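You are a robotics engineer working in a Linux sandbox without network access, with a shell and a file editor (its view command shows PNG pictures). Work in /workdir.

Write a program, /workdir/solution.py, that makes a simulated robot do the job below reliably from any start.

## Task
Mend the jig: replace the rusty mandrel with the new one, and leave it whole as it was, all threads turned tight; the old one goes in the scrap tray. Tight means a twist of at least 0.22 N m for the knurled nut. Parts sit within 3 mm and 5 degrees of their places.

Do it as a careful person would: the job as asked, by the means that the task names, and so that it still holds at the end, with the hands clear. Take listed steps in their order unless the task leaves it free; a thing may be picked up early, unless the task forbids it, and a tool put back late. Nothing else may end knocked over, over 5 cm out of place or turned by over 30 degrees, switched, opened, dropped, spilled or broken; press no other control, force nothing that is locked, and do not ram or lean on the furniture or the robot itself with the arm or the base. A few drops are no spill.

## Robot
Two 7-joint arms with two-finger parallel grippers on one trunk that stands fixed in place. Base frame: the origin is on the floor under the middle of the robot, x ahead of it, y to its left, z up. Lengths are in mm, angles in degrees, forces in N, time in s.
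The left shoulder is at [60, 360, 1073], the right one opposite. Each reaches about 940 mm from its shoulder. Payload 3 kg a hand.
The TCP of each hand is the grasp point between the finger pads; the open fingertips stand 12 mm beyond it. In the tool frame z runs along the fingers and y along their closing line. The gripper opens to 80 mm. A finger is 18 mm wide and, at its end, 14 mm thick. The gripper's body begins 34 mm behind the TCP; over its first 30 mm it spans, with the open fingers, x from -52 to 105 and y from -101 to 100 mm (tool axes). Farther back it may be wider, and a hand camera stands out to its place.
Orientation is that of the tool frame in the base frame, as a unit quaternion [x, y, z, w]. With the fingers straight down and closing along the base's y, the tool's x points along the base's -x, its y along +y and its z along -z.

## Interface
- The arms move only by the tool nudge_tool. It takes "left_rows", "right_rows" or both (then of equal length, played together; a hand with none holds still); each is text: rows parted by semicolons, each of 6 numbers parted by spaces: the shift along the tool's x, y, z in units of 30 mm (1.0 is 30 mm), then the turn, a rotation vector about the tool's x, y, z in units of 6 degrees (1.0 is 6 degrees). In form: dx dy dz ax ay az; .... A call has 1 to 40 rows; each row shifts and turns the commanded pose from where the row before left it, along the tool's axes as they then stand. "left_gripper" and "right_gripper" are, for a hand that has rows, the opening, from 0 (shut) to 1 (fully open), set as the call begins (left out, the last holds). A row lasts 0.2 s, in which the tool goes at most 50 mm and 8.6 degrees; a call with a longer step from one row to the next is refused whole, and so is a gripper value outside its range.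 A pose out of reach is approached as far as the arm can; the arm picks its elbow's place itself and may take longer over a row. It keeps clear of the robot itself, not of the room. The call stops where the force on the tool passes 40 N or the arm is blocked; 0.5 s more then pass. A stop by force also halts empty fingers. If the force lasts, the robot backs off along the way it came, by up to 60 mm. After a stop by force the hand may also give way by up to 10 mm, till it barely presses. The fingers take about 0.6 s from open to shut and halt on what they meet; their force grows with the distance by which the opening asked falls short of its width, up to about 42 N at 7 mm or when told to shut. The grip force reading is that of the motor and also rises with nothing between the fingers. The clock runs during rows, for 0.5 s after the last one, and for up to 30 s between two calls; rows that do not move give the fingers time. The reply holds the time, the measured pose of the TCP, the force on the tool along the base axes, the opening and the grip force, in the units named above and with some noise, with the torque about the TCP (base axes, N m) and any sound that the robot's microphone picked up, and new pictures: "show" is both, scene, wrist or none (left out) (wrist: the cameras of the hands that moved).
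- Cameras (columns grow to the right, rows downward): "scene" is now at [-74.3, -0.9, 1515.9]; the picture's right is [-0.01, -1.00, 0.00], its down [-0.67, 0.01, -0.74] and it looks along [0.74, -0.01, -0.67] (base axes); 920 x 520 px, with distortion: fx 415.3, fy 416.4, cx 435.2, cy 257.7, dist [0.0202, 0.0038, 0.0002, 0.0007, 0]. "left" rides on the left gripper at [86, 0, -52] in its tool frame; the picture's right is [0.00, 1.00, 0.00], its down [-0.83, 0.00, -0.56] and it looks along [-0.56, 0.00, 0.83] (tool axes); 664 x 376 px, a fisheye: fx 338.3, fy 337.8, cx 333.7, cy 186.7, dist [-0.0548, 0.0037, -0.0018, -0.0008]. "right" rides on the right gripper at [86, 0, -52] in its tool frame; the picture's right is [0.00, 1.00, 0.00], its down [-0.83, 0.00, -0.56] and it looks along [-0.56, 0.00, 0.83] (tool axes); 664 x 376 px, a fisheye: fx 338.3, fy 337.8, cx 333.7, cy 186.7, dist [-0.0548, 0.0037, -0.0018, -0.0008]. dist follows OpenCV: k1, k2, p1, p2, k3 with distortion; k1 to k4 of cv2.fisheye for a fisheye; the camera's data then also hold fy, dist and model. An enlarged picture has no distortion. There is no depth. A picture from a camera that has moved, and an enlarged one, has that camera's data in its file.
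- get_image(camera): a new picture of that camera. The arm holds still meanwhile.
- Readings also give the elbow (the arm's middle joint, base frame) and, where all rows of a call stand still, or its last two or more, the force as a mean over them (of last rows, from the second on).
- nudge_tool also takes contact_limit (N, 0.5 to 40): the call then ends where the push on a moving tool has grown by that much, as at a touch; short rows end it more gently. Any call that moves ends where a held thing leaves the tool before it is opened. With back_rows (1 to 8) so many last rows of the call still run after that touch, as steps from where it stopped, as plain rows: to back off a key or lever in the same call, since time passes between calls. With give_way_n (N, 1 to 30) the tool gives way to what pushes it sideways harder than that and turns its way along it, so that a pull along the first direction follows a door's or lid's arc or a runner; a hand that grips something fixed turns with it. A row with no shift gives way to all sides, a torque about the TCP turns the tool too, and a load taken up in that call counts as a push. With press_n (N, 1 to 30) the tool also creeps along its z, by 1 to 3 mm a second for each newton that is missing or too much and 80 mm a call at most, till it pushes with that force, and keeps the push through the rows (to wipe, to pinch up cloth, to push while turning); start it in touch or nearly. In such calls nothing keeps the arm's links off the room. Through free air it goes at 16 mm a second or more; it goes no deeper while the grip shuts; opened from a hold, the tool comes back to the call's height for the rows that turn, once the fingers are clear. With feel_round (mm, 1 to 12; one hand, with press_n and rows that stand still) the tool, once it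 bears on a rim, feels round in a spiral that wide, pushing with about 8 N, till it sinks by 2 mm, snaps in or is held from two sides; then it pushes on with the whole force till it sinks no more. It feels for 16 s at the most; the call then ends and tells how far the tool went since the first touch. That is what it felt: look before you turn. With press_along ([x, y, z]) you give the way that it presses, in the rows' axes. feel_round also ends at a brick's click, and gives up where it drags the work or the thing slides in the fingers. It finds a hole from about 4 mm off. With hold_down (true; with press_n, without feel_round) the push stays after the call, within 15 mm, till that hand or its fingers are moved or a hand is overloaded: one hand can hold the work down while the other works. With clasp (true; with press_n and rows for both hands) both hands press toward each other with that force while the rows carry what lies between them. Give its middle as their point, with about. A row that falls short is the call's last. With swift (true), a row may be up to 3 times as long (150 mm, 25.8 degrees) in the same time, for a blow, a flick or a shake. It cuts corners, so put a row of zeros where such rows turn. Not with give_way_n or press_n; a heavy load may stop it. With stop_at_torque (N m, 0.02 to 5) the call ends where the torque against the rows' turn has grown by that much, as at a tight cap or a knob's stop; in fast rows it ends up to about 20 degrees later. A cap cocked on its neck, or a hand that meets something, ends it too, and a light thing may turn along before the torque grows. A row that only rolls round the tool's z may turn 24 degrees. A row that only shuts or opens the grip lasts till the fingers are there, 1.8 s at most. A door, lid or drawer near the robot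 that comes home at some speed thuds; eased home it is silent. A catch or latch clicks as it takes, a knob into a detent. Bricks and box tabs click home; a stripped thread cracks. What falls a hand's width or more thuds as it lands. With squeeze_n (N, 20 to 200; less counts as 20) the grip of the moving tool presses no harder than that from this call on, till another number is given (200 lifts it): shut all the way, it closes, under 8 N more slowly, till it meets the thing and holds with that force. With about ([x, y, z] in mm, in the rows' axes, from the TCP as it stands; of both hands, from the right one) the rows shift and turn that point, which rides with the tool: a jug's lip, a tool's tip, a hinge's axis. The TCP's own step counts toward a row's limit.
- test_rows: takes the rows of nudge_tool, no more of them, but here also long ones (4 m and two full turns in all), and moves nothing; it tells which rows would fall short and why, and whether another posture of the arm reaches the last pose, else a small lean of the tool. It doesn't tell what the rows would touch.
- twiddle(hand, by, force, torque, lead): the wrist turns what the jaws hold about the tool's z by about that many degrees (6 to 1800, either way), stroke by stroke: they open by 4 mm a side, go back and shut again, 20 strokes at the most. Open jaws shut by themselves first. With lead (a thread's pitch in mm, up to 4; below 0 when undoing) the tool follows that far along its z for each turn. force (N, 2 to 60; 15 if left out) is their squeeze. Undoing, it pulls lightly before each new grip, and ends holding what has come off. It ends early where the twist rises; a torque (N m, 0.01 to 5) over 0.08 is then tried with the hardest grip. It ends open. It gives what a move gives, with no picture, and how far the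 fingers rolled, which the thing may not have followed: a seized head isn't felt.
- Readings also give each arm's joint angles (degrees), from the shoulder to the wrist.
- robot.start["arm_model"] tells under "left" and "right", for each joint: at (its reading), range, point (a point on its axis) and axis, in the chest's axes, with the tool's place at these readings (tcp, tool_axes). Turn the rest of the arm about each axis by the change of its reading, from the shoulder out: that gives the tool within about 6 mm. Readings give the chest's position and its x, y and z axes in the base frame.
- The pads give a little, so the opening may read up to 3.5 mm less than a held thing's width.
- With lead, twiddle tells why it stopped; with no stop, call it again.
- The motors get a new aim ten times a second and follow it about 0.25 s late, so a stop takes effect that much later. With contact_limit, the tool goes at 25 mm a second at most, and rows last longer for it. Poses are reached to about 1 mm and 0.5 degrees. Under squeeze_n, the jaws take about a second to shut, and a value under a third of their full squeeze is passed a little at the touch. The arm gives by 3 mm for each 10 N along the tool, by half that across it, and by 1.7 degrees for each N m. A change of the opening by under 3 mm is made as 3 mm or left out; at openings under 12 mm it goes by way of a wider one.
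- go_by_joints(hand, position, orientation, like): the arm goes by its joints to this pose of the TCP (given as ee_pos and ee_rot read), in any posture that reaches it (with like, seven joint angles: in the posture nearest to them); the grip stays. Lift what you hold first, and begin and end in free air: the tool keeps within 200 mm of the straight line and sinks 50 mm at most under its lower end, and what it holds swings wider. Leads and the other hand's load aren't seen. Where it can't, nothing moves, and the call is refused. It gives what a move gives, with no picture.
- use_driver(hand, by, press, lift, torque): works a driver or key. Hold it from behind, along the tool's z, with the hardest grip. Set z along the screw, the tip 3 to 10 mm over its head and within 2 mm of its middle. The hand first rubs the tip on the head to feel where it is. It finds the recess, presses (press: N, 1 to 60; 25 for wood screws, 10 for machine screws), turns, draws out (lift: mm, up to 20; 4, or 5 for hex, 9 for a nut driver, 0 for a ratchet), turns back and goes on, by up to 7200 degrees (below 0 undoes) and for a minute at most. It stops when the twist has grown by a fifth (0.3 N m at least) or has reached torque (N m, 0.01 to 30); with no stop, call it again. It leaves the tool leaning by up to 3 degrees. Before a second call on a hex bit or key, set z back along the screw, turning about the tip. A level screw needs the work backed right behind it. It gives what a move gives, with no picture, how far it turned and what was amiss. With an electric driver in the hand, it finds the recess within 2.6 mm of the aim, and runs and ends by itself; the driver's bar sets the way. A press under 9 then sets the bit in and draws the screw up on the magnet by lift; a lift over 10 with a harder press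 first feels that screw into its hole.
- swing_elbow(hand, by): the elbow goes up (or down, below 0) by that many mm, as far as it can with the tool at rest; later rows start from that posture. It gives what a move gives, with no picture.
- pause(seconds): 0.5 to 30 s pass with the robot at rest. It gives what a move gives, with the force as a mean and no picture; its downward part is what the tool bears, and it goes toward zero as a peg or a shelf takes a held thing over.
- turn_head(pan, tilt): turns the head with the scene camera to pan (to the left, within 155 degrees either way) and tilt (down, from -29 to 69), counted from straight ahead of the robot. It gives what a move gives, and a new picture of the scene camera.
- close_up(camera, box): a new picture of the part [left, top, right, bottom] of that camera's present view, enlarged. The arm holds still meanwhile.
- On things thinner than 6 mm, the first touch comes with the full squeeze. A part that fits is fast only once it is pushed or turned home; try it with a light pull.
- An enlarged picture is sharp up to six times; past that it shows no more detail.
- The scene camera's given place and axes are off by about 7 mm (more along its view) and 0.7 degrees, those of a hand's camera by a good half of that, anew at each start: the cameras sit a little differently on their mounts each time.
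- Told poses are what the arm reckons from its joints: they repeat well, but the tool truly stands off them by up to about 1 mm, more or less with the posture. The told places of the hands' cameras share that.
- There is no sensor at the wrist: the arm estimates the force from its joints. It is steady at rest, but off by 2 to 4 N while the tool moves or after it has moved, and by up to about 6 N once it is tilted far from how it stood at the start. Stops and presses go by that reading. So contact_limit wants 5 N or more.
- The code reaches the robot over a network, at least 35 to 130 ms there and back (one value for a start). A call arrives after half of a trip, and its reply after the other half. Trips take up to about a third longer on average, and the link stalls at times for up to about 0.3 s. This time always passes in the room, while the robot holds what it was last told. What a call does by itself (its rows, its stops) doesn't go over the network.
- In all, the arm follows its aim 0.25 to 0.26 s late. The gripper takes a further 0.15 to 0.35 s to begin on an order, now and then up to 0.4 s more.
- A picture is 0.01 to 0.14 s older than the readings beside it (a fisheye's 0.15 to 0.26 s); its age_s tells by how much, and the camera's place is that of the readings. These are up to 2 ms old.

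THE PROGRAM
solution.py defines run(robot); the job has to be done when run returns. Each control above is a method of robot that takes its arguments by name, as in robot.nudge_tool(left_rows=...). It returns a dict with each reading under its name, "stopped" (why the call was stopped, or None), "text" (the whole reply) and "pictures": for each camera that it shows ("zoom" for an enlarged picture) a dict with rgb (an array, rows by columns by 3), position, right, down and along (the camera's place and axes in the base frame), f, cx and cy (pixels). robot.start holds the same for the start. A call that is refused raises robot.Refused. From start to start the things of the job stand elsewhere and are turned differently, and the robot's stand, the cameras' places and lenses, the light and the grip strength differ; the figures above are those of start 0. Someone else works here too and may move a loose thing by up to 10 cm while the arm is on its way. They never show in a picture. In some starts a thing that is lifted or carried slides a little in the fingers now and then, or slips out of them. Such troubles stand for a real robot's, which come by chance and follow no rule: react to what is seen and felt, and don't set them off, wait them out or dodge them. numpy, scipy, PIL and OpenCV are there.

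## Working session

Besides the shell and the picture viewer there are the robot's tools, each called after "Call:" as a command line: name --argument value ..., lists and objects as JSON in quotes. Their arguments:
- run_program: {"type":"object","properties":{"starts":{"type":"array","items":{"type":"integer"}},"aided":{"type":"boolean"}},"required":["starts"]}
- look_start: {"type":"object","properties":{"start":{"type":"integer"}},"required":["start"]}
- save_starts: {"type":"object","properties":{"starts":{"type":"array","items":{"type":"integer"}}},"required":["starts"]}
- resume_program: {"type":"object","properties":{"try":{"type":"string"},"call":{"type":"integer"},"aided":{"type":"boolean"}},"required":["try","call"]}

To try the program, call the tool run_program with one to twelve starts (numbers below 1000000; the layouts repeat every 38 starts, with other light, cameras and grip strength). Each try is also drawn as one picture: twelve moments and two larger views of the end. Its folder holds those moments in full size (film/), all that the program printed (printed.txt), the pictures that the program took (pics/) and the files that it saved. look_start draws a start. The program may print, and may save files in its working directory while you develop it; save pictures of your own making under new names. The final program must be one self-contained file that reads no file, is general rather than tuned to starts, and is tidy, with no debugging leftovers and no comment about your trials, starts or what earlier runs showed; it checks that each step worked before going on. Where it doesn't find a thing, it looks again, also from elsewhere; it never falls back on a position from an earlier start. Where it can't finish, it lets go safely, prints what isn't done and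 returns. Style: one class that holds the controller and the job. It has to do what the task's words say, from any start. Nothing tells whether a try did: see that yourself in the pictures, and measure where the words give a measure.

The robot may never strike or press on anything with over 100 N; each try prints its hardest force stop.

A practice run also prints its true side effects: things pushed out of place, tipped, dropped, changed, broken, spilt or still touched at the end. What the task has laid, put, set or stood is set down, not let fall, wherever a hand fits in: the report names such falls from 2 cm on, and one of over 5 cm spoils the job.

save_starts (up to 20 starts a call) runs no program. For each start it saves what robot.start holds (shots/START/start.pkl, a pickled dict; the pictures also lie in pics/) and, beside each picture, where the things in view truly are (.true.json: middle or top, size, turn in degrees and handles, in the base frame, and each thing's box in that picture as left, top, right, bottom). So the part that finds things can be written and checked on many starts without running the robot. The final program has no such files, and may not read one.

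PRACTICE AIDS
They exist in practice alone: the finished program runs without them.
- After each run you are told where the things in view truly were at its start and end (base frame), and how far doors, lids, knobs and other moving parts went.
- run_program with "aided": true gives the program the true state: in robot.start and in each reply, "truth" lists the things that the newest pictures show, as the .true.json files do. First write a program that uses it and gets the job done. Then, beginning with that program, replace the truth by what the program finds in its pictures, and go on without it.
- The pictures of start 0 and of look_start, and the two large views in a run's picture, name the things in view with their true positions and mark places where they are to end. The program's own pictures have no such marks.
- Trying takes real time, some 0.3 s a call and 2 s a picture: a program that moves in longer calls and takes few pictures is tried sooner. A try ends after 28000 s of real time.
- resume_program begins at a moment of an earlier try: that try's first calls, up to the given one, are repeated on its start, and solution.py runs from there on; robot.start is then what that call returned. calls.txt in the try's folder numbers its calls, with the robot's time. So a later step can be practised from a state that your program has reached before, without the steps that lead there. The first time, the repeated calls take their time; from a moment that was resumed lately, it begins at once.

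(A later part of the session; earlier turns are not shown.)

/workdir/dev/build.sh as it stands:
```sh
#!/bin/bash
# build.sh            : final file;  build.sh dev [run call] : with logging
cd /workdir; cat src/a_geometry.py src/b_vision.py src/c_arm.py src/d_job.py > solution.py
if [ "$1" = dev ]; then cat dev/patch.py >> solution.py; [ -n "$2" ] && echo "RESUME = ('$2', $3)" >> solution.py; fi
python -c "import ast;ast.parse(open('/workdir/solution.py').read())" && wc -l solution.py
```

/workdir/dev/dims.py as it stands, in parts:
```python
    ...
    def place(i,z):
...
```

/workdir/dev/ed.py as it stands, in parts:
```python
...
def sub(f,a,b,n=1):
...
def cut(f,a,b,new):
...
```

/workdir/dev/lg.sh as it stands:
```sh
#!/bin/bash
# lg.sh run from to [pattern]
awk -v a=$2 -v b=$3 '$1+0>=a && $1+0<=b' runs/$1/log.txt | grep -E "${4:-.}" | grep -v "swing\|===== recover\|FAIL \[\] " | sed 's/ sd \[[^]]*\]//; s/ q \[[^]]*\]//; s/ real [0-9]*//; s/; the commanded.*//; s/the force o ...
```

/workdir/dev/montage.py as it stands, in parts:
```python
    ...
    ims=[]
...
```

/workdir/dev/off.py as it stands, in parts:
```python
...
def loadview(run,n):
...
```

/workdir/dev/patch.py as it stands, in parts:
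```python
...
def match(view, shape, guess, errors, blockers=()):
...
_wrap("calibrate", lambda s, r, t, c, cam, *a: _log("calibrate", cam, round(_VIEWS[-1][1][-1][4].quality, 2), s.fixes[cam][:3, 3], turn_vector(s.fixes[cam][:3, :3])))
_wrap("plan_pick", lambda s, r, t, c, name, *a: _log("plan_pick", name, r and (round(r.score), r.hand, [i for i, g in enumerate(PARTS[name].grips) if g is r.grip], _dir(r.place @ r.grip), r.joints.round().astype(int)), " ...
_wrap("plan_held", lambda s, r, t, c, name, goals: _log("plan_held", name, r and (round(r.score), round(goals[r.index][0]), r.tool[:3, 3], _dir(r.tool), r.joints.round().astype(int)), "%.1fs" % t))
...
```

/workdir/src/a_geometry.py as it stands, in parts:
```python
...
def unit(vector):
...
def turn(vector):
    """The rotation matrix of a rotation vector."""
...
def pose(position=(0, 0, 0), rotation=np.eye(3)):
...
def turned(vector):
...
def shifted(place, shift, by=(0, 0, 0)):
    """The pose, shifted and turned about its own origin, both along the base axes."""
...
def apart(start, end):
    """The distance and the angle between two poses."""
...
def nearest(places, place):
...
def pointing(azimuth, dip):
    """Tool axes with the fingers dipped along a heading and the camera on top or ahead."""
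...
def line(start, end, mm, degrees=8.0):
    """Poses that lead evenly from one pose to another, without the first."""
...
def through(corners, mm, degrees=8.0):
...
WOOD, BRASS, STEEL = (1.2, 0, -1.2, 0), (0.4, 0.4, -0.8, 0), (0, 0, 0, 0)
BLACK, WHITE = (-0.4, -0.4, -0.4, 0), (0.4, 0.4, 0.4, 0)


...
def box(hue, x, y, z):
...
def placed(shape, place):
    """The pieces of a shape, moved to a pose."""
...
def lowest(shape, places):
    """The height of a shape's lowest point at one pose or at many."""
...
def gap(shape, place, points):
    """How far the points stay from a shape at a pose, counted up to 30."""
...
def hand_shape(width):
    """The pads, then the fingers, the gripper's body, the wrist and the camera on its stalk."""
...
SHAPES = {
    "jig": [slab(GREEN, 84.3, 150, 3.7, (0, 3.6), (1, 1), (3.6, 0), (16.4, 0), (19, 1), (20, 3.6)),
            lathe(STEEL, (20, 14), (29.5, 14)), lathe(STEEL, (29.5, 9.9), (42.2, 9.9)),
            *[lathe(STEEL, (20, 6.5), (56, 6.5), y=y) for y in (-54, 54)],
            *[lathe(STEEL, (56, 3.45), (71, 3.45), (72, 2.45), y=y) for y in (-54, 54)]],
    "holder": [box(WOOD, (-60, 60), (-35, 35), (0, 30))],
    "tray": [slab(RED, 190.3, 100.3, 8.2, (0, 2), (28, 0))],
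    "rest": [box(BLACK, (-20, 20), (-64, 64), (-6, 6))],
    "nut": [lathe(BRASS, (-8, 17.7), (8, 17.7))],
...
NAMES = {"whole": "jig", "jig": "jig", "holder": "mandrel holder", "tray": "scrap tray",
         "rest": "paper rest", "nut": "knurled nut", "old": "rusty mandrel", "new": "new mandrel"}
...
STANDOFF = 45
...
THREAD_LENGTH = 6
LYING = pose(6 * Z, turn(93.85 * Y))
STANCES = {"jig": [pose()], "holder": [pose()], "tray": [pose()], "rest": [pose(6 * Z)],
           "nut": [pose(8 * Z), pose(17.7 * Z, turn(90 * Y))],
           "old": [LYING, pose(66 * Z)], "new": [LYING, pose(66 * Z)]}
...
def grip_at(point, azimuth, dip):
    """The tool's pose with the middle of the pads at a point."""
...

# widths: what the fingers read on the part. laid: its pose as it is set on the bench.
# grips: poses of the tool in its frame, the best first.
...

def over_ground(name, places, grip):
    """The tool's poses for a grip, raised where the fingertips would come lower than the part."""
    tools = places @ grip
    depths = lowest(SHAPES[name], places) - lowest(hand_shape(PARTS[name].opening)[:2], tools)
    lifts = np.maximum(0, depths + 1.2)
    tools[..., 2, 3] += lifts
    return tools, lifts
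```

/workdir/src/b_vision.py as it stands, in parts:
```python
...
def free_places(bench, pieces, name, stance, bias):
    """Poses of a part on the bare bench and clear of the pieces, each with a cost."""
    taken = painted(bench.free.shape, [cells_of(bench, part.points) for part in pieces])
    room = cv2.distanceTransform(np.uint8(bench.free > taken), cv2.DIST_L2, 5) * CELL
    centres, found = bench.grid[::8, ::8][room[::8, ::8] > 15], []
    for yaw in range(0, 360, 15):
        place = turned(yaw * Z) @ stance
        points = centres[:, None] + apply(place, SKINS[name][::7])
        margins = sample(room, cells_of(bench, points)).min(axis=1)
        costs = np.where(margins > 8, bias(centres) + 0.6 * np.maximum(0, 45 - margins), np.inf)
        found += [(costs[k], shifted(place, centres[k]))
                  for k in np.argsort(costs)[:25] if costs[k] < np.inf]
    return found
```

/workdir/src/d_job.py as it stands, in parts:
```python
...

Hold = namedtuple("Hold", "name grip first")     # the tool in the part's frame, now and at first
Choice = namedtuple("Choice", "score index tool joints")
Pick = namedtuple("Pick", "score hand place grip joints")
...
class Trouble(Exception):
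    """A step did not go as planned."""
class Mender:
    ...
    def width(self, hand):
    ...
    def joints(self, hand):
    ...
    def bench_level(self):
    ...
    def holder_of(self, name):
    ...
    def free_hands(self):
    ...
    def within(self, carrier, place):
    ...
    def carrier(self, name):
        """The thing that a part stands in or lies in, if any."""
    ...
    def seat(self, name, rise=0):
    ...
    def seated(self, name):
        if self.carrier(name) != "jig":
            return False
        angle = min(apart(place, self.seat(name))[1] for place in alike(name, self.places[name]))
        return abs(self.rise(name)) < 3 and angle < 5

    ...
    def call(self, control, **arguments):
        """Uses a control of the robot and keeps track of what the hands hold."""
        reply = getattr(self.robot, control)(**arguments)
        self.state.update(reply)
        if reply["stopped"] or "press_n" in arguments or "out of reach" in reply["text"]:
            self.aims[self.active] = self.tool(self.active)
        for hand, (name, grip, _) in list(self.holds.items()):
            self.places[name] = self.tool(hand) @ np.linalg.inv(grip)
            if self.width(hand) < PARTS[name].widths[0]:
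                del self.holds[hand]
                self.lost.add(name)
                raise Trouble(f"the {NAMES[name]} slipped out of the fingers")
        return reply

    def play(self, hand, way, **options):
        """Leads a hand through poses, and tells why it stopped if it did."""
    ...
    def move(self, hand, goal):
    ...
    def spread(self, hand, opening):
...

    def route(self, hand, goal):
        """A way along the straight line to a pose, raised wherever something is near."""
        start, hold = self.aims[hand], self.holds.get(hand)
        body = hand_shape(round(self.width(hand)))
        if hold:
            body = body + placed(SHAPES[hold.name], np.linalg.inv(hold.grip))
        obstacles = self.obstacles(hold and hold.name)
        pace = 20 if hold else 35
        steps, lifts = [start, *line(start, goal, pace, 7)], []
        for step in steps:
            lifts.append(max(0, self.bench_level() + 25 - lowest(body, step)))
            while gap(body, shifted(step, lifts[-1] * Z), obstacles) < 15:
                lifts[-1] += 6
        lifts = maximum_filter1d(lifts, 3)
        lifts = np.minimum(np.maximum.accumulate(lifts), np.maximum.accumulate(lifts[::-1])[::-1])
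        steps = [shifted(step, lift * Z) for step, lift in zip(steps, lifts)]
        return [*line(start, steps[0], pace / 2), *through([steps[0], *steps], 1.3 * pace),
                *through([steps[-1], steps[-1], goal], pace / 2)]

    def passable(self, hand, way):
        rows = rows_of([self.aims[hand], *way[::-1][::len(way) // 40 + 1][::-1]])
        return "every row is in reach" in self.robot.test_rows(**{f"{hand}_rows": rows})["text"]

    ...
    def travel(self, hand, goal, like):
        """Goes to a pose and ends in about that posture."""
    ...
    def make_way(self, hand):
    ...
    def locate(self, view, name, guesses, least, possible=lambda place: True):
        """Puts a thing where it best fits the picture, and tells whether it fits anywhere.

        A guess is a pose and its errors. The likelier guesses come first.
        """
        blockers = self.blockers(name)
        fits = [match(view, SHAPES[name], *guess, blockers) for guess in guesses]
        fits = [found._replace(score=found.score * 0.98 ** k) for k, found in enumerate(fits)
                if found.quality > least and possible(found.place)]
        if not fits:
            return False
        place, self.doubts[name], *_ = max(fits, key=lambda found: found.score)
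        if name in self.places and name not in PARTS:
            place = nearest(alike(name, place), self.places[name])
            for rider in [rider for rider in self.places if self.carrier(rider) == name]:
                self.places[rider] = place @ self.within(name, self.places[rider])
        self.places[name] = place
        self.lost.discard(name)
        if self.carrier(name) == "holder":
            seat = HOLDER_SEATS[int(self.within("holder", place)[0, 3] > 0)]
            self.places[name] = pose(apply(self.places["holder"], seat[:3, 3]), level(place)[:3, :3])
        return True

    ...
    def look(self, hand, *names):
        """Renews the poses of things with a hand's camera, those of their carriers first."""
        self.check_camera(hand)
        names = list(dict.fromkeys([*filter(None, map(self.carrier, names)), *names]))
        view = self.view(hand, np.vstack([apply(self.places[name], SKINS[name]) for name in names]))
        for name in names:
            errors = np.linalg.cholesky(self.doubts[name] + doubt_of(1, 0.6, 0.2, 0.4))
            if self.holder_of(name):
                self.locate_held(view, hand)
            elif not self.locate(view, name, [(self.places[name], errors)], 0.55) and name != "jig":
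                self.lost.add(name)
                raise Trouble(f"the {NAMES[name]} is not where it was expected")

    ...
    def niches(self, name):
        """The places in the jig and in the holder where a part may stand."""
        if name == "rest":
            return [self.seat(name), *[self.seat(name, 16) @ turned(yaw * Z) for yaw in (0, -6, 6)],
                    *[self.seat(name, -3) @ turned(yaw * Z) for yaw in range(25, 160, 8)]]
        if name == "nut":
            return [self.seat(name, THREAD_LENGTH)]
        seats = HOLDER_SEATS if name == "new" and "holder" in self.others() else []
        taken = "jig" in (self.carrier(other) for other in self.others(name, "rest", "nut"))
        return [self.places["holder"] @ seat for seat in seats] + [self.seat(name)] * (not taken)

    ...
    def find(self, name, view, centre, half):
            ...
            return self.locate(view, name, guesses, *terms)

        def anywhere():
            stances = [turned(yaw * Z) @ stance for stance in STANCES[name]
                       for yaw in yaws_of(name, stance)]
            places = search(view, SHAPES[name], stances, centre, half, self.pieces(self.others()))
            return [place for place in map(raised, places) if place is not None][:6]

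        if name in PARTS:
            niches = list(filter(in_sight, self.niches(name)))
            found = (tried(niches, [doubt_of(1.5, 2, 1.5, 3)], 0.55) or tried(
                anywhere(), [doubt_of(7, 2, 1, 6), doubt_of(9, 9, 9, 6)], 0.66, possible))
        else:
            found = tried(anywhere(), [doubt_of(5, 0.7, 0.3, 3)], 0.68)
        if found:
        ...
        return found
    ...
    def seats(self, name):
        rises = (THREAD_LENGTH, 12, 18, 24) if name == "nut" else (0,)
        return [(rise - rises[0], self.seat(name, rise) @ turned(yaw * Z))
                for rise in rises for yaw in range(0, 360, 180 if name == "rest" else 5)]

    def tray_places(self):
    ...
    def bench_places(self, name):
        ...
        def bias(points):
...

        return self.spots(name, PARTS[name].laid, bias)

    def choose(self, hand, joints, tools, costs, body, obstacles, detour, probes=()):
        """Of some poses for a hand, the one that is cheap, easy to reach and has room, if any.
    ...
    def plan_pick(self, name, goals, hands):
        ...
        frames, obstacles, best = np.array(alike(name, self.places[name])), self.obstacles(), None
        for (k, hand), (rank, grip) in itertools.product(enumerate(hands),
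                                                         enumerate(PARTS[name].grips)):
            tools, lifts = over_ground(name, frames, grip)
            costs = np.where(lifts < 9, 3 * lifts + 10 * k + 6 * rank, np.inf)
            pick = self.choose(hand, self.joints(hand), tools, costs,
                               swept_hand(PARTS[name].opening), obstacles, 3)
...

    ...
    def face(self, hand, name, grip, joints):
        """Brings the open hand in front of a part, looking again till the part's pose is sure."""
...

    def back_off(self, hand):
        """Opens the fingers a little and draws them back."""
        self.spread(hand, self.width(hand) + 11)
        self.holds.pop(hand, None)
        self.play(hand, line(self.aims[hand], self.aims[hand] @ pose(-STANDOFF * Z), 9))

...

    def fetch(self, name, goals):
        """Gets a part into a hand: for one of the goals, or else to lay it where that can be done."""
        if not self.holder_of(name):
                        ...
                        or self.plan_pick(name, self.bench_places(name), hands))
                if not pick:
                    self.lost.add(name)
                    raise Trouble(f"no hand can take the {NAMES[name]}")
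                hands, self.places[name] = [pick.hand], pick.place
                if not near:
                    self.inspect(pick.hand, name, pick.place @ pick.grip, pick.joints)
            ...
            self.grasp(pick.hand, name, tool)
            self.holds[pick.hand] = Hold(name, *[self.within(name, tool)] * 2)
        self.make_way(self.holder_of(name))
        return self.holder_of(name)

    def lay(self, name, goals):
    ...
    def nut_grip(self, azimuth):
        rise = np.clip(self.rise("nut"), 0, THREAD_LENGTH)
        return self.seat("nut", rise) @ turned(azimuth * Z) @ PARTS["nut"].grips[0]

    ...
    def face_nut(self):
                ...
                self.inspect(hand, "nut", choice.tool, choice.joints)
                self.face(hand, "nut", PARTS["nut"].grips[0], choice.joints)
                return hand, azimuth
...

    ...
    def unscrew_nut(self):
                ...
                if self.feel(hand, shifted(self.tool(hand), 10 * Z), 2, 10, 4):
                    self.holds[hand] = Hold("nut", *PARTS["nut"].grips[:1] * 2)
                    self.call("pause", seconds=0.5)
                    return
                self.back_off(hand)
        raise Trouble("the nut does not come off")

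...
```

```bash
cd /workdir; dev/lg.sh 035_start64 28 75 "locate|plan|TROU|INJ" | cut -c1-220; grep -h "slipped\|INJECT" runs/0[2-3]*/log.txt | grep -v INJECT | wc -l; for r in runs/0[2-3]*; do [ -f $r/log.txt ] && ! grep -q INJECT $r/log.txt && grep -H "slipped" $r/log.txt | cut -c1-100; done;  ls runs/035_start64/v0[3-6]*.jpg
```

```text
 29 58.9 plan_held rest (29, 13
 31 58.9 INJECT rest 16
 33 65.1 TROUBLE the paper rest slipped out of the fingers
 36 68.7 locate rest FAIL [0.0] [796.0, -4.0, 736.0]
 36 68.7 locate rest OK [0.64, 0.65, 0.94, 0.39, 0.4, 0.95, 0.46, 0.66] [794.3 -1.8 738.5] tilt 30.6 yaw 1.2 moved [145.7 33.8] err [-1.7 2.2 2.5] true yaw -90.0 tilt 148
 45 109.8 locate rest FAIL [0.0] [796.0, -4.0, 736.0]
 45 109.8 locate rest OK [0.72, 0.62, 0.67, 0.93, 0.48, 0.87, 0.0] [795.9 -2.5 731.4] tilt 32.2 yaw 0.1 moved [7.3 2.5] err [-0.1 1.5 -4.6] true yaw -90.0 tilt 148
 45 109.8 plan_pick rest None 0.1s
 45 109.8 plan_pick rest None 0.2s
 45 109.8 TROUBLE no hand can take the paper rest
 48 143.5 locate rest FAIL [0.0] [796.0, -4.0, 736.0]
 48 143.5 locate rest OK [0.71, 0.92, 0.48, 0.0] [796. -2.5 731.3] tilt 32.2 yaw 0.3 moved [0.1 0.2] err [0. 1.5 -4.7] true yaw -90.0 tilt 148
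 52 176.2 locate rest FAIL [0.0] [796.0, -4.0, 736.0]
 52 176.2 locate rest OK [0.71, 0.91, 0.0] [796. -2.3 731.3] tilt 32.1 yaw 0.2 moved [0.2 0.2] err [-0. 1.7 -4.7] true yaw -90.0 tilt 148
 52 176.2 plan_pick rest None 0.0s
 52 176.2 plan_pick rest None 0.0s
 52 176.2 TROUBLE no hand can take the paper rest
 55 209.9 locate rest FAIL [0.0] [796.0, -4.0, 736.0]
 55 209.9 locate rest OK [0.7, 0.91, 0.0] [796.1 -2.1 731.1] tilt 32.1 yaw 0.1 moved [0.2 0.1] err [0.1 1.9 -4.9] true yaw -90.0 tilt 148
 59 242.7 locate rest FAIL [0.0] [796.0, -4.0, 736.0]
 59 242.7 locate rest OK [0.65, 0.9, 0.49, 0.43, 0.47] [793.2 -3.2 734.5] tilt 30.7 yaw -2.3 moved [4.6 2.7] err [-2.8 0.8 -1.5] true yaw -90.0 tilt 148
 59 242.7 plan_pick rest None 0.2s
 59 242.7 plan_pick rest None 0.2s
 59 242.7 TROUBLE no hand can take the paper rest
 62 276.4 locate rest FAIL [0.0] [796.0, -4.0, 736.0]
 62 276.4 locate rest OK [0.71, 0.66, 0.91, 0.42, 0.92, 0.0] [795.9 -2.1 731. ] tilt 31.6 yaw 0.7 moved [4.5 2.8] err [-0.1 1.9 -5. ] true yaw -90.0 tilt 148
 66 309.1 locate rest FAIL [0.0] [796.0, -4.0, 736.0]
 66 309.1 locate rest OK [0.7, 0.9, 0.47, 0.0] [795.9 -2.3 731.4] tilt 32.1 yaw 0.0 moved [0.4 0.8] err [-0.1 1.7 -4.6] true yaw -90.0 tilt 148
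 66 309.1 plan_pick rest None 0.0s
 66 309.1 plan_pick rest None 0.0s
 66 309.1 TROUBLE no hand can take the paper rest
 69 342.8 locate rest FAIL [0.0] [796.0, -4.0, 736.0]
 69 342.8 locate rest OK [0.7, 0.65, 0.88, 0.46, 0.72] [795.6 -2.4 731.7] tilt 32.2 yaw -0.1 moved [0.5 0.2] err [-0.4 1.6 -4.3] true yaw -90.0 tilt 148
 73 375.6 locate rest FAIL [0.0] [796.0, -4.0, 736.0]
 73 375.6 locate rest OK [0.65, 0.35, 0.59, 0.92, 0.46, 0.39, 0.71, 0.0] [794.4 -3.2 733.6] tilt 32.4 yaw -1.1 moved [2.4 1. ] err [-1.6 0.8 -2.4] true yaw -90.0 tilt 148
 73 375.6 plan_pick rest None 0.2s
 73 375.6 plan_pick rest None 0.4s
 73 375.6 TROUBLE no hand can take the paper rest
15
runs/026_start3/log.txt:126  279.1 TROUBLE the knurled nut slipped out of the fingers
runs/026_start4/log.txt: 27   48.3 TROUBLE the paper rest slipped out of the fingers
runs/026_start4/log.txt: 93  183.4 TROUBLE the knurled nut slipped out of the fingers
runs/034_start43/log.txt: 83  182.2 TROUBLE the knurled nut slipped out of the fingers
runs/034_start45/log.txt:104  211.2 TROUBLE the rusty mandrel slipped out of the fingers
runs/034_start45/log.txt:245  477.2 TROUBLE the rusty mandrel slipped out of the fingers
runs/034_start50/log.txt: 80  172.8 TROUBLE the knurled nut slipped out of the fingers
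runs/035_start64/v036.jpg
runs/035_start64/v043.jpg
runs/035_start64/v045.jpg
runs/035_start64/v048.jpg
runs/035_start64/v052.jpg
runs/035_start64/v055.jpg
runs/035_start64/v059.jpg
runs/035_start64/v062.jpg
runs/035_start64/v066.jpg
runs/035_start64/v069.jpg
```

```bash
cd /workdir; python dev/montage.py /tmp/m.jpg 2 0.7 runs/035_start64/v036.jpg runs/035_start64/v045.jpg runs/035_start64/v059.jpg runs/035_start64/v073.jpg; ls runs/035_start64/pics | head -30; grep -B8 "slipped" runs/026_start4/log.txt | head -12 | cut -c1-200
```

```text
000_left.json
000_left.png
000_right.json
000_right.png
000_scene.json
000_scene.png
011_scene.json
011_scene.png
012_zoom.json
012_zoom.png
019_zoom.json
019_zoom.png
021_zoom.json
021_zoom.png
026_zoom.json
026_zoom.png
032_zoom.json
032_zoom.png
045_zoom.json
045_zoom.png
054_zoom.json
054_zoom.png
056_zoom.json
056_zoom.png
060_zoom.json
060_zoom.png
065_zoom.json
065_zoom.png
069_zoom.json
069_zoom.png
 20   36.1    nudge l 6  -> [736.2 -15.8 832.1] w 60.0 F [ 0.5 -0.2 -1.1] q [  5  58  29  76  -6  42 -66]
 22   39.1 locate jig OK [0.99] [735.9 -80.4 719.3] tilt 0.4 yaw -0.0 moved [0.7 0. ] sd [0.1 0.2 0.1 0.1 0.1 0.1] 
 22   39.1 locate rest OK [0.96] [736.  -80.7 780.9] tilt 0.2 yaw 0.0 moved [0.4 0.1] sd [0.  0.2 0.1 0.1 0.2 0.1] err [ 1.  -0.7 -1.1] true yaw -90.0 tilt 0
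 23   39.1    nudge l 1  -> [736.2 -15.7 832.2] w 60.0 F [ 0.5 -0.3 -1.1] q [  5  58  29  76  -6  42 -66]
 24   40.5    nudge l 15 {'contact_limit': 8} -> [736.6 -32.9 791. ] w 60.0 F [1.7 1.1 1.6] q [  8  64  28  70  -6  41 -66]
 25   44.1    nudge l 1 {'left_gripper': 0.0} -> [735.  -32.9 791. ] w 39.6 F [-3.9  0.7 -0.1] q [  8  64  28  71  -6  41 -66]
 25   45.8 plan_held rest (37, 12, array([ 625. , -211.9,  734.1]), 'z[  0 -37 -93] x[  0  93 -37]', array([ 36,  71,  11,  62,  11,  34, -60])) 0.2s
 27   45.8    nudge l 29  -> [736.1 -32.  864.1] w 8.4 F [ 0.7  0.2 -1.3] q [  7  56  29  74  -5  45 -64] stopped in row 8 (left hand): the held thing left the tool; the commanded pose is now the meas
 27   48.3 TROUBLE the paper rest slipped out of the fingers
--
 87  172.7 locate jig OK [0.81] [734.6 -83.  720.7] tilt 0.1 yaw -0.1 moved [0.3 0. ] sd [0.1 0.1 0.1 0.1 0.1 0.1] 
 87  172.7 locate nut OK [0.99] [735.3 -83.1 770. ] tilt 0.3 yaw -8.2 moved [5.7 0.2] sd [0.2 0.1 0.3 0.3 0.4 0.4] err [ 0.3 -3.1  0. ] true yaw 95.0 tilt 0
```

View /tmp/m.jpg

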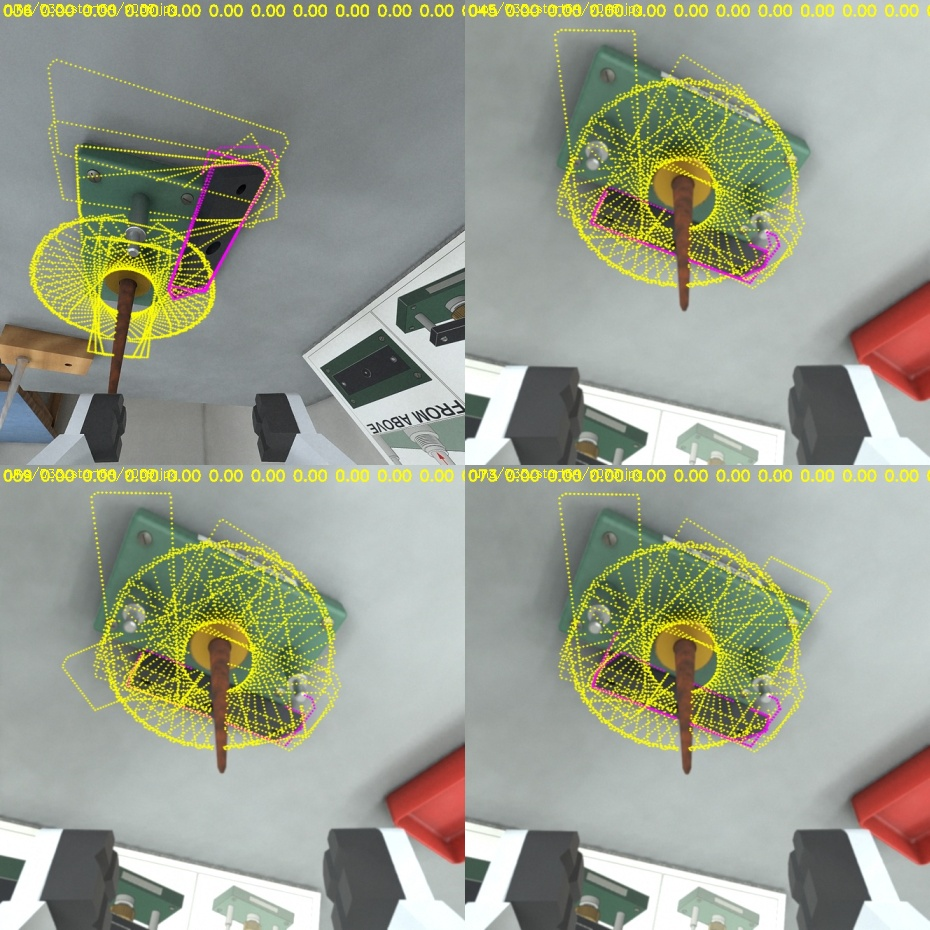

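```bash
cd /workdir; cat > dev/d10.py <<'E'
exec(open('/workdir/dev/off.py').read())
import glob
hues=[BLACK,(-0.4,-0.4,-0.4,-0.4),(-0.4,-0.4,-0.4,-0.8)]
res=[]
for f in sorted(glob.glob('runs/034_*/v*.pkl')+glob.glob('runs/035_start59/v*.pkl')+glob.glob('runs/035_start63/v*.pkl')):
    run,n=f.split('/')[1],f.split('/')[2][1:-4]
    raw,items=loadview(run,n); tr=loadview.info['truth'].get('rest')
    its=[i for i in items if len(i[1])==1 and abs(np.ptp(i[1][0].points[:,1])-128)<1]
    if not its or not tr or len(its)>2: continue
    view,shape,g,e,b,m=its[0]
    row=[]
    for h in hues:
        r=match(view,[shape[0]._replace(hue=h)],g,e,b)
        row+= [r.quality,np.linalg.norm(r.place[:3,3]-tr['centre']), np.degrees(np.arccos(min(1,abs(r.place[2,2]))))]
    res.append(row)
    if row[0]<0.66 or row[3]<0.66: print(run,n,np.round(np.array(row)*[100,1,1,100,1,1,100,1,1],1))
res=np.array(res);np.set_printoptions(precision=2)
print(len(res));print(res.mean(0));print(np.percentile(res,[5,95],axis=0))
E
OMP_NUM_THREADS=1 python dev/d10.py
```

```text
034_start43 027 [63.4  1.5  0.3 64.1  1.5  0.3 70.4  1.6  0.2]
034_start43 288 [64.2  0.9  0.2 64.6  1.   0.3 73.7  1.   0.4]
034_start45 027 [72.5  1.4  0.2 65.6  1.4  0.1 70.2  1.3  0.1]
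034_start48 027 [58.3  2.2  0.6 59.7  2.2  0.7 69.8  2.3  0.7]
034_start48 323 [59.   2.2  0.5 60.1  2.2  0.6 70.4  2.3  0.6]
034_start49 034 [61.6  2.2  0.9 61.3  2.2  0.9 61.3  2.2  0.9]
035_start59 027 [53.7  2.3  0.7 55.2  2.3  0.6 58.7  2.3  0.6]
035_start59 041 [53.   2.1  0.6 54.8  2.1  0.6 57.6  2.1  0.6]
035_start59 050 [64.8  3.5  0.6 65.4  3.6  0.6 65.4  3.6  0.7]
035_start59 055 [53.5  2.   0.6 54.9  2.   0.6 62.1  1.9  0.4]
035_start59 358 [52.8  1.9  0.5 53.1  1.9  0.5 59.2  1.8  0.3]
142
[0.85 1.81 0.37 0.86 1.8  0.36 0.87 1.8  0.36]
[[0.63 0.82 0.06 0.64 0.87 0.07 0.7  0.91 0.07]
 [1.   2.95 0.79 1.   2.95 0.71 1.   2.84 0.71]]
```

```bash
cd /workdir; cp -r src dev/src_035; cat dev/ed.py; cat > /tmp/e.py <<'E'
exec(open('/workdir/dev/ed.py').read())
sub(A,'''BLACK, WHITE = (-0.4, -0.4, -0.4, 0), (0.4, 0.4, 0.4, 0)
''','''BLACK, WHITE, SLATE = (-0.4, -0.4, -0.4, 0), (0.4, 0.4, 0.4, 0), (-0.4, -0.4, -0.4, -0.8)
''')
sub(A,'"rest": [box(BLACK, (-20, 20)','"rest": [box(SLATE, (-20, 20)')
cut(A,'# widths: what the fingers read','def over_ground','''# widths: what the fingers read on the part. laid: the poses in which it can be set on the bench.
# grips: poses of the tool in its frame. Both come with costs, the best first.
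Part = namedtuple("Part", "opening widths laid grips")
MANDREL = Part(30, (2.5, 15), [(0, LYING)],
               [(0, grip_at((0, 0, 8), 0, 5)), (6, grip_at((0, 0, 8), 0, 16)),
                (12, grip_at((0, 0, -18), 0, 6)),
                (18, grip_at((0, 0, -18), 0, -4) @ turned(180 * Z))])
NUT_GRIP = grip_at((-2, 0, 3), 0, 20)
PARTS = {
    "rest": Part(50, (35, 43), [(0, pose(6 * Z))],
                 [(cost, turned(end * Z) @ grip_at(point, 90, dip)) for cost, point, dip in (
                     (0, (0, 47, 6.7), 112), (6, (0, 0, 5), 90), (12, (0, 45, 5), 90))
                  for end in (0, 180)]),
    "nut": Part(43, (30, 38), [(0, pose(8 * Z)), (10, pose(15 * Z, turn(25 * Y)))],
                [(0, NUT_GRIP), (6, grip_at((-1, 0, 7), 0, 46)), (12, grip_at((0, 0, 7), 0, 85))]),
    "old": MANDREL,
    "new": MANDREL,
}
TAPER = 10.7     # mm along a mandrel for each mm of its width


def alike(name, place):
    """The poses in which a part is the same. A round one that lies has its x downward."""
    if name == "rest":
        return [place]
    axis = place[:3, 2]
    across = unit(np.cross(axis, X if abs(axis[2]) > 0.8 else -Z))
    frame = pose(place[:3, 3], np.column_stack([np.cross(across, axis), across, axis]))
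    return [frame @ turned(roll * Z) for roll in range(0, 360, 5)]


''')
sub(D,'''Hold = namedtuple("Hold", "name grip first")     # the tool in the part's frame, now and at first
''','''# grip and first: the tool in the part's frame, as last seen and as it was planned.
Hold = namedtuple("Hold", "name width grip first")
''')
sub(D,'''        angle = min(apart(place, self.seat(name))[1] for place in alike(name, self.places[name]))
''','''        angle = min(apart(self.places[name], seat)[1] for _, seat in self.seats(name))
''')
sub(D,'''        for hand, (name, grip, _) in list(self.holds.items()):
            self.places[name] = self.tool(hand) @ np.linalg.inv(grip)
            if self.width(hand) < PARTS[name].widths[0]:
                del self.holds[hand]
                self.lost.add(name)
                raise Trouble(f"the {NAMES[name]} slipped out of the fingers")
        return reply
''','''        for hand in list(self.holds):
            self.mind_hold(hand)
        return reply

    def mind_hold(self, hand):
        """Tells by the opening whether a part has slipped out, or how far a mandrel has slid."""
        (name, width, grip, first), now = self.holds[hand], self.width(hand)
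        self.places[name] = self.tool(hand) @ np.linalg.inv(grip)
        if now < PARTS[name].widths[0]:
            del self.holds[hand]
            self.lost.add(name)
            raise Trouble(f"the {NAMES[name]} slipped out of the fingers")
        if PARTS[name] is MANDREL and abs(width - now) > 0.3:
            slide = pose(TAPER * (width - now) * Z)
            self.holds[hand] = Hold(name, now, slide @ grip, slide @ first)
            self.mind_hold(hand)
''')
cut(D,'    def route(self','    def passable','''    def lifts(self, hand, tools):
        """How far poses of a hand have to be raised for it and its part to be clear of all."""
        body, hold = hand_shape(round(self.width(hand))), self.holds.get(hand)
        if hold:
            body = body + placed(SHAPES[hold.name], np.linalg.inv(hold.grip))
        obstacles, lifts = self.obstacles(hold and hold.name), []
        for tool in tools:
            lifts.append(max(0, self.bench_level() + 25 - lowest(body, tool)))
            while gap(body, shifted(tool, lifts[-1] * Z), obstacles) < 15:
                lifts[-1] += 6
        return lifts

    def lift_clear(self, hand):
        """Draws a held part straight up, and farther if it slides in the fingers meanwhile."""
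        for _ in range(3):
            if hand in self.holds and (lift := self.lifts(hand, [self.aims[hand]])[0]) > 6:
                self.move(hand, shifted(self.aims[hand], lift * Z))

    def route(self, hand, goal):
        """A way along the straight line to a pose, raised wherever something is near."""
        start, pace = self.aims[hand], 20 if hand in self.holds else 35
        steps = [start, *line(start, goal, pace, 7)]
        lifts = maximum_filter1d(self.lifts(hand, steps), 3)
        lifts = np.minimum(np.maximum.accumulate(lifts), np.maximum.accumulate(lifts[::-1])[::-1])
        steps = [shifted(step, lift * Z) for step, lift in zip(steps, lifts)]
        return [*line(start, steps[0], pace / 2), *through([steps[0], *steps], 1.3 * pace),
                *through([steps[-1], steps[-1], goal], pace / 2)]

''')
sub(D,'''            self.holds[pick.hand] = Hold(name, *[self.within(name, tool)] * 2)
        self.make_way(self.holder_of(name))
        return self.holder_of(name)
''','''            self.hold(pick.hand, name, self.within(name, tool))
        self.make_way(self.holder_of(name))
        return self.holder_of(name)
''')
sub(D,'''    def back_off(self, hand):
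        """Opens the fingers a little and draws them back."""
        self.spread(hand, self.width(hand) + 11)
        self.holds.pop(hand, None)
''','''    def hold(self, hand, name, grip):
        """Notes a part as held, and lifts it out."""
        self.holds[hand] = Hold(name, self.width(hand), grip, grip)
        self.lift_clear(hand)

    def back_off(self, hand):
        """Opens the fingers a little and draws them back."""
        self.spread(hand, self.width(hand) + 11)
''')
sub(D,'''                    self.holds[hand] = Hold("nut", *PARTS["nut"].grips[:1] * 2)
                    self.call("pause", seconds=0.5)
                    return
''','''                    self.hold(hand, "nut", NUT_GRIP)
                    return
''')
sub(D,'@ PARTS["nut"].grips[0]','@ NUT_GRIP')
sub(D,'self.face(hand, "nut", PARTS["nut"].grips[0], choice.joints)','self.face(hand, "nut", NUT_GRIP, choice.joints)')
sub(D,'''        if name in self.places and name not in PARTS:
            place = nearest(alike(name, place), self.places[name])
''','''        if name in PARTS and not self.carrier(name) == "jig":
            ray = view.eye[:3, 3] - place[:3, 3]
            sunk = max(0, self.bench_level() - 0.5 - lowest(SHAPES[name], place))
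            place = shifted(place, sunk * ray / max(ray[2], 0.5 * np.linalg.norm(ray)))
        elif name in self.places and name not in PARTS:
            place = nearest([place, place @ turned(180 * Z)], self.places[name])
''')
sub(D,'[(self.places[name], errors)], 0.55) and','[(self.places[name], errors)], 0.48) and')
sub(D,'''        rises = (THREAD_LENGTH, 12, 18, 24) if name == "nut" else (0,)
        return [(rise - rises[0], self.seat(name, rise) @ turned(yaw * Z))
                for rise in rises for yaw in range(0, 360, 180 if name == "rest" else 5)]
''','''        if name == "rest":
            return [(0, self.seat(name)), (40, self.seat(name) @ turned(180 * Z))]
        rises = (THREAD_LENGTH, 12, 18, 24) if name == "nut" else (0,)
        return [(rise - rises[0], self.seat(name, rise) @ turned(yaw * Z))
                for rise in rises for yaw in range(0, 360, 5)]
''')
sub(D,'''        return self.spots(name, PARTS[name].laid, bias)
''','''        return [(cost + extra, place) for extra, stance in PARTS[name].laid
                for cost, place in self.spots(name, stance, bias)]
''')
sub(D,'''        for (k, hand), (rank, grip) in itertools.product(enumerate(hands),
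                                                         enumerate(PARTS[name].grips)):
            tools, lifts = over_ground(name, frames, grip)
            costs = np.where(lifts < 9, 3 * lifts + 10 * k + 6 * rank, np.inf)
''','''        for (k, hand), (cost, grip) in itertools.product(enumerate(hands), PARTS[name].grips):
            tools, lifts = over_ground(name, frames, grip)
            costs = np.where(lifts < 9, 3 * lifts + 10 * k + cost, np.inf)
''')
sub(D,'''                if not pick:
                    self.lost.add(name)
''','''                if not pick:
                    if self.setbacks and not self.carrier(name):
                        self.drag_clear(name)
                    self.lost.add(name)
''')
sub(D,'''    def fetch(self, name, goals):
''','''    def drag_clear(self, name):
        """Drags a part under the fingertips toward the nearest free spot of the bench."""
        middle = self.places[name][:3, 3]
        spots = self.spots(name, STANCES[name][0],
                           lambda points: 0.5 * np.linalg.norm(points - middle, axis=1))
        tools = np.array([pose(middle + 45 * Z, pointing(azimuth, dip))
                          for dip in (90, 70) for azimuth in range(0, 360, 10)])
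        body = [part for down in (0, 25) for part in placed(hand_shape(0), pose(down * Z))]
        for hand in self.free_hands() if spots else ():
            choice = self.choose(hand, self.joints(hand), tools, np.repeat((0, 8), 36), body,
                                 self.obstacles(name), 3)
            if choice:
                away = unit((min(spots, key=lambda spot: spot[0])[1][:3, 3] - middle) * (1, 1, 0))
                self.make_way(hand)
                self.spread(hand, 0)
                self.travel(hand, choice.tool, choice.joints)
                self.play(hand, line(choice.tool, choice.tool @ pose(40 * Z), 2), contact_limit=5)
                self.play(hand, line(self.tool(hand), shifted(self.tool(hand), 45 * away), 3),
                          press_n=6)
                self.move(hand, self.tool(hand) @ pose(-STANDOFF * Z))
                return

    def fetch(self, name, goals):
''')
E
python /tmp/e.py; sed -i 's/if g is r.grip\]/if g[1] is r.grip]/' dev/patch.py; grep -n "grips\|Hold(" dev/mock.py dev/patch.py dev/off.py | cut -c1-150; sed -n 1,200p dev/mock.py
```

```text
import sys
def sub(f,a,b,n=1):
    p=f'/workdir/src/{f}.py';s=open(p).read()
    assert s.count(a)==n,(s.count(a),a)
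    open(p,'w').write(s.replace(a,b))
def cut(f,a,b,new):
    p=f'/workdir/src/{f}.py';s=open(p).read()
    assert s.count(a)==1,(s.count(a),a)
    i=s.index(a);j=s.index(b,i+1)
    open(p,'w').write(s[:i]+new+s[j:])
A,B,C,D='a_geometry','b_vision','c_arm','d_job'
dev/mock.py:32:                p=s.T(h)[:3,3];n=min(PARTS,key=lambda n:np.linalg.norm(apply(s.m.places[n],SKINS[n])-p,axis=1).mean() if 0 else min(np.
dev/patch.py:86:_wrap("plan_pick", lambda s, r, t, c, name, *a: _log("plan_pick", name, r and (round(r.score), r.hand, [i for i, g in enumerate(PARTS[
dev/patch.py:105:    s.arms = {h: Arm(*a) for h, a in d["arms"].items()}; s.holds = {h: Hold(*a) for h, a in d["holds"].items()}
dev/off.py:8:    s.arms = {h: Arm(*a) for h, a in d["arms"].items()}; s.holds = {h: Hold(*a) for h, a in d["holds"].items()}
"""Kinematic stand-in for the robot, to test planning without pictures."""
import sys,pickle,time,io,contextlib,os
sys.path.insert(0,'/workdir/dev')
exec(''.join(open(f'/workdir/src/{n}.py').read() for n in('a_geometry','b_vision','c_arm','d_job')))
with contextlib.redirect_stdout(io.StringIO()): from lay import L
np.set_printoptions(precision=0,suppress=True,linewidth=170)
JIT=np.array(eval(os.environ.get('JIT','0,0,0')),float)
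class Fake:
    class Refused(Exception): pass
    def __init__(s,n):
        s.start=pickle.load(open(f'/workdir/shots/{n}/start.pkl','rb'));s.st={k:v for k,v in s.start.items()};s.st['text']='';s.st['stopped']=None
        s.arms={h:arm_of(s.start,h) for h in SIDES};s.m=None;s.sw=0;s.minslack=99;s.verbose=False
    def T(s,h): return pose(s.st[h+'_ee_pos'],Rotation.from_quat(s.st[h+'_ee_rot']).as_matrix())
    def way(s,h,rows,check=True):
        T=s.T(h);q=np.array(s.st[h+'_joint angles'],float)[None];out=[]
        for r in rows.split(';'):
            v=np.array(r.split(),float)
            if check: assert np.linalg.norm(v[:3])*30<=50 and np.linalg.norm(v[3:])*6<=8.6,v
            T=T@pose(v[:3]*30,turn(v[3:]*6));q,sl=inverse(s.arms[h],T,q,1 if check else 3);out.append((T,q[0],sl[0]))
        assert len(out)<=40
        return out
    def put(s,h,T,q):
        s.st[h+'_ee_pos']=T[:3,3];s.st[h+'_ee_rot']=Rotation.from_matrix(T[:3,:3]).as_quat();s.st[h+'_joint angles']=q
    def nudge_tool(s,**k):
        h='left' if 'left_rows' in k else 'right';w=s.way(h,k[h+'_rows']);s.st['time_s']+=.2*len(w)+.6
        for T,q,sl in w:
            if sl<-99: break
            s.put(h,T,q);s.minslack=min(s.minslack,sl)
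        if h+'_gripper' in k:
            g=k[h+'_gripper']*80
            if g==0:
                p=s.T(h)[:3,3];n=min(PARTS,key=lambda n:np.linalg.norm(apply(s.m.places[n],SKINS[n])-p,axis=1).mean() if 0 else min(np.linalg.norm(apply(s.m.places[n],gr[:3,3])-p) for gr in PARTS[n].grips));g=np.mean(PARTS[n].widths)
            s.st[h+'_grip_width']=g
        if 'feel_round' in k: s.put(h,shifted(s.T(h),-18*Z),s.st[h+'_joint angles'])
        return s.st
    def test_rows(s,**k):
        h='left' if 'left_rows' in k else 'right'
        return {'text':'every row is in reach' if min(x[2] for x in s.way(h,k[h+'_rows'],False))>=-99 else 'short'}
    def go_by_joints(s,hand,position,orientation,like):
        T=pose(position,Rotation.from_quat(orientation).as_matrix());q,sl=inverse(s.arms[hand],T,np.array([like],float),30)
        if sl[0]<-99: raise s.Refused('no posture')
        s.put(hand,T,q[0]);s.sw+=1;s.st['time_s']+=4
        if hand in s.m.holds: s.m.note('SWITCH-HELD')
        return s.st
    def swing_elbow(s,hand,by):
        q=np.array(s.st[hand+'_joint angles'],float)[None];s.put(hand,s.T(hand),inverse(s.arms[hand],s.T(hand),q,30)[0][0]);return s.st
    def pause(s,seconds): s.st['time_s']+=seconds;return s.st
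def dirs(T): z=T[:3,2];return 'az%d dip%d up%d'%(np.degrees(np.arctan2(z[1],z[0])),np.degrees(np.arcsin(-z[2])),100*T[2,0])
class Mock(Mender):
    def note(s,*a): s.notes.append(' '.join(map(str,a)))
    def setup(s,n):
        s.notes=[];s.n=n;s.robot.m=s;s.looks=0;s.hook=None
    def survey(s):
        T=L[s.n];J=pose(np.r_[(T.get('knurled nut') or T['paper rest'])['centre'][:2],720]+JIT);s.park(*SIDES)
        s.places={'jig':J,**{k:J@pose(SEATS[k]*Z) for k in('rest','nut','old')}}
        t=T['new mandrel'];s.places['new']=pose(t['centre']);d=heading(t['yaw']+90);d*=np.sign(d[0])
        s.places['holder']=pose(np.array(t['centre'])-78*Z+30*d,turn((t['yaw']+90)*Z))
        t=T.get('scrap tray') or dict(centre=J[:3,3]+(20,260,15),yaw=-90);s.places['tray']=pose(np.array(t['centre'])-15*Z,turn((t['yaw']+90)*Z))
        s.doubts={k:doubt_of(1,1,1,1) for k in s.places};s.first_view=True;s.overlook(J[:3,3],'left')
    def map_bench(s):
        J=s.places['jig'][:3,3];t=np.arange(0,1080,CELL);grid=J*(1,0,1)+(-540,540,0)+t[None,:,None]*X-t[:,None,None]*Y
        free=(grid[...,0]>J[0]-188)&(grid[...,0]<J[0]+165)&(grid[...,1]<480)&(grid[...,1]>-530)
        w=[(J[0]+165,J[1]+y,720+z) for y in range(-70,300,8) for z in range(10,260,20)]+[(x,485,720+z) for x in range(560,900,8) for z in range(10,260,20)]
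        s.bench=Bench(grid,np.uint8(free),np.uint8(free),np.array(w,float))
    def check_camera(s,h): pass
    def look(s,hand,*names): s.looks+=1;s.call('pause',seconds=.7)
    def roll(s,hand,az,sense,count):
        super().roll(hand,az,sense,1);s.places['nut']=shifted(s.places['nut'],((6 if sense>0 else 0)-s.rise('nut'))*Z);s.robot.st['time_s']+=count*1.7
    def resists(s,h,a): super().resists(h,a);return True
    def check(s): s.park(*SIDES);s.checked=True
    def face_nut(s): r=super().face_nut();s.note('nut',r[0][0],r[1]);return r
    def grasp(s,h,n,T): super().grasp(h,n,T);s.note(n,h[0],dirs(T))
    def release(s,h,p):
        n=s.holds[h].name;s.note('->',(p[:2,3]-s.places['jig'][:2,3]).astype(int),dirs(s.tool(h)) if n in('old','rest') else '','|');super().release(h,p)
def trial(n):
    t=time.time();r=Fake(n);m=Mock(r);m.setup(n);o=io.StringIO()
    with contextlib.redirect_stdout(o): m.mend()
    print(n,'%ds cpu %ds sw %d slack %d looks %d:'%(r.st['time_s'],time.time()-t,r.sw,r.minslack,m.looks),*(m.notes if os.environ.get('V') else [x for x in m.notes if 'SWITCH' in x]),o.getvalue().replace('The jig is mended, and the rusty mandrel lies in the scrap tray.\n','').replace('\n',' / '),flush=True)
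if __name__=='__main__':
    for n in map(int,sys.argv[1:]): trial(n)
```

```bash
cd /workdir; cat > /tmp/e.py <<'E'
exec(open('/workdir/dev/ed.py').read())
sub(D,'''        if name in PARTS and not self.carrier(name) == "jig":
''','''        if name in PARTS:
''')
sub(D,'elif name in self.places and name not in PARTS:','elif name in self.places:')
sub(B,'''        costs = np.where(margins > 8, bias(centres) + 0.6 * np.maximum(0, 45 - margins), np.inf)
''','''        tightness = 27 * np.maximum(0, 1 - margins / (90 if name == "nut" else 45))
        costs = np.where(margins > 8, bias(centres) + tightness, np.inf)
''')
E
python /tmp/e.py; sed -i 's/for gr in PARTS\[n\].grips/for _,gr in PARTS[n].grips/' dev/mock.py; export OMP_NUM_THREADS=1; (python dev/mock.py $(seq 0 18) > /tmp/m1.txt 2>&1 &); python dev/mock.py $(seq 19 37) > /tmp/m2.txt 2>&1; sleep 5; cat /tmp/m1.txt /tmp/m2.txt | cut -c1-150
```

```text
0 386s cpu 16s sw 3 slack 7 looks 32: 
1 388s cpu 16s sw 3 slack 3 looks 32: 
2 433s cpu 17s sw 5 slack -4 looks 32: 
3 407s cpu 17s sw 4 slack 11 looks 32: 
4 403s cpu 17s sw 4 slack 1 looks 32: 
5 401s cpu 17s sw 3 slack -9 looks 32: 
6 409s cpu 16s sw 5 slack 2 looks 32: 
7 411s cpu 17s sw 5 slack 10 looks 32: 
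8 410s cpu 12s sw 4 slack 11 looks 32: 
9 388s cpu 13s sw 3 slack 6 looks 32: 
10 395s cpu 13s sw 4 slack -8 looks 32: 
11 382s cpu 15s sw 2 slack 12 looks 32: 
12 393s cpu 16s sw 4 slack -2 looks 32: 
13 401s cpu 16s sw 6 slack -1 looks 32: 
14 396s cpu 17s sw 2 slack 7 looks 32: 
15 398s cpu 13s sw 3 slack -10 looks 32: 
16 365s cpu 13s sw 4 slack -9 looks 28: 
17 410s cpu 13s sw 2 slack 7 looks 32: 
18 389s cpu 16s sw 3 slack 4 looks 32: 
19 397s cpu 16s sw 2 slack 11 looks 32: 
20 399s cpu 15s sw 4 slack -10 looks 32: 
21 392s cpu 16s sw 2 slack 9 looks 32: 
22 397s cpu 17s sw 2 slack 15 looks 32: 
23 392s cpu 15s sw 7 slack -1 looks 28: 
24 393s cpu 16s sw 4 slack -2 looks 32: 
25 402s cpu 17s sw 4 slack 1 looks 32: 
26 414s cpu 16s sw 6 slack -9 looks 32: 
27 402s cpu 16s sw 3 slack -2 looks 32: 
28 395s cpu 13s sw 2 slack 2 looks 32: 
29 400s cpu 14s sw 2 slack 6 looks 32: 
30 402s cpu 16s sw 3 slack -1 looks 32: 
31 402s cpu 16s sw 4 slack 0 looks 32: 
32 397s cpu 17s sw 2 slack 12 looks 32: 
33 398s cpu 16s sw 3 slack -2 looks 32: 
34 412s cpu 16s sw 5 slack 7 looks 32: 
35 383s cpu 15s sw 5 slack -2 looks 28: 
36 390s cpu 12s sw 3 slack 2 looks 32: 
37 374s cpu 15s sw 4 slack -18 looks 28: 
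```

```bash
cd /workdir; ls runs/035_start64/s*.pkl | head -8; sed -n 40,54p runs/035_start64/calls.txt | cut -c1-90; dev/build.sh dev 035_start64 52; echo '_MAXTR = 8' >> solution.py
```

```text
runs/035_start64/s000.pkl
runs/035_start64/s017.pkl
runs/035_start64/s034.pkl
runs/035_start64/s045.pkl
runs/035_start64/s046.pkl
runs/035_start64/s052.pkl
runs/035_start64/s053.pkl
runs/035_start64/s059.pkl
40 106.0 s nudge_tool
41 107.4 s nudge_tool
42 108.5 s pause
43 108.5 s close_up
44 109.8 s pause
45 109.8 s close_up
46 142.4 s pause
47 143.5 s pause
48 143.6 s close_up
49 173.6 s test_rows
50 175.2 s nudge_tool
51 176.2 s pause
52 176.3 s close_up
53 208.8 s pause
54 209.9 s pause
1809 solution.py
```

Call:
resume_program --try "035_start64" --call 52 --aided true

```text
start 64: the program ran to its end; ended at 578 s after 43 calls; force stops 0; side effects: none; picture: runs/036_start64/film.png
truly, at the start (base frame, mm): new mandrel middle [607.0, -261.0, 798.0], turned -100.0 degrees; paper rest middle [735.0, -30.0, 782.0], turned -90.0 degrees; knurled nut middle [735.0, -30.0, 764.0], turned -90.0 degrees; rusty mandrel middle [735.0, -30.0, 810.0], turned -90.0 degrees; scrap tray top [761.0, 259.0, 724.0], turned -104.0 degrees; mandrel holder middle [637.0, -266.0, 735.0], turned -100.0 degrees; scrap tray middle [761.0, 259.0, 735.0], turned -104.0 degrees
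truly, at the end (base frame, mm): new mandrel middle [607.0, -261.0, 798.0], turned -100.0 degrees; paper rest middle [796.0, -4.0, 736.0], turned -90.0 degrees; knurled nut middle [735.0, -30.0, 764.0], turned -90.0 degrees; rusty mandrel middle [735.0, -30.0, 810.0], turned -90.0 degrees; scrap tray top [761.0, 259.0, 724.0], turned -104.0 degrees; mandrel holder middle [637.0, -266.0, 735.0], turned -100.0 degrees; scrap tray middle [761.0, 259.0, 735.0], turned -104.0 degrees; catch tray middle [745.0, 535.0, 731.0], turned -90.0 degrees; top plate middle [630.0, 580.0, 732.0], turned -90.0 degrees; hand wheel middle [737.0, 660.0, 747.0], turned 112.0 degrees; thumb nut middle [605.0, 687.0, 728.0], turned -90.0 degrees; thumb nut middle [663.0, 687.0, 728.0], turned -90.0 degrees; steel roller middle [800.0, 652.0, 743.0], turned 5.0 degrees; roller rest middle [795.0, 660.0, 732.0], turned -90.0 degrees
176 s: no hand can take the paper rest
213 s: no hand can take the paper rest
280 s: no hand can take the paper rest
409 s: no hand can take the paper rest
475 s: no hand can take the paper rest
542 s: no hand can take the paper rest
Not done, and what depends on it: lay the paper rest aside.
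```

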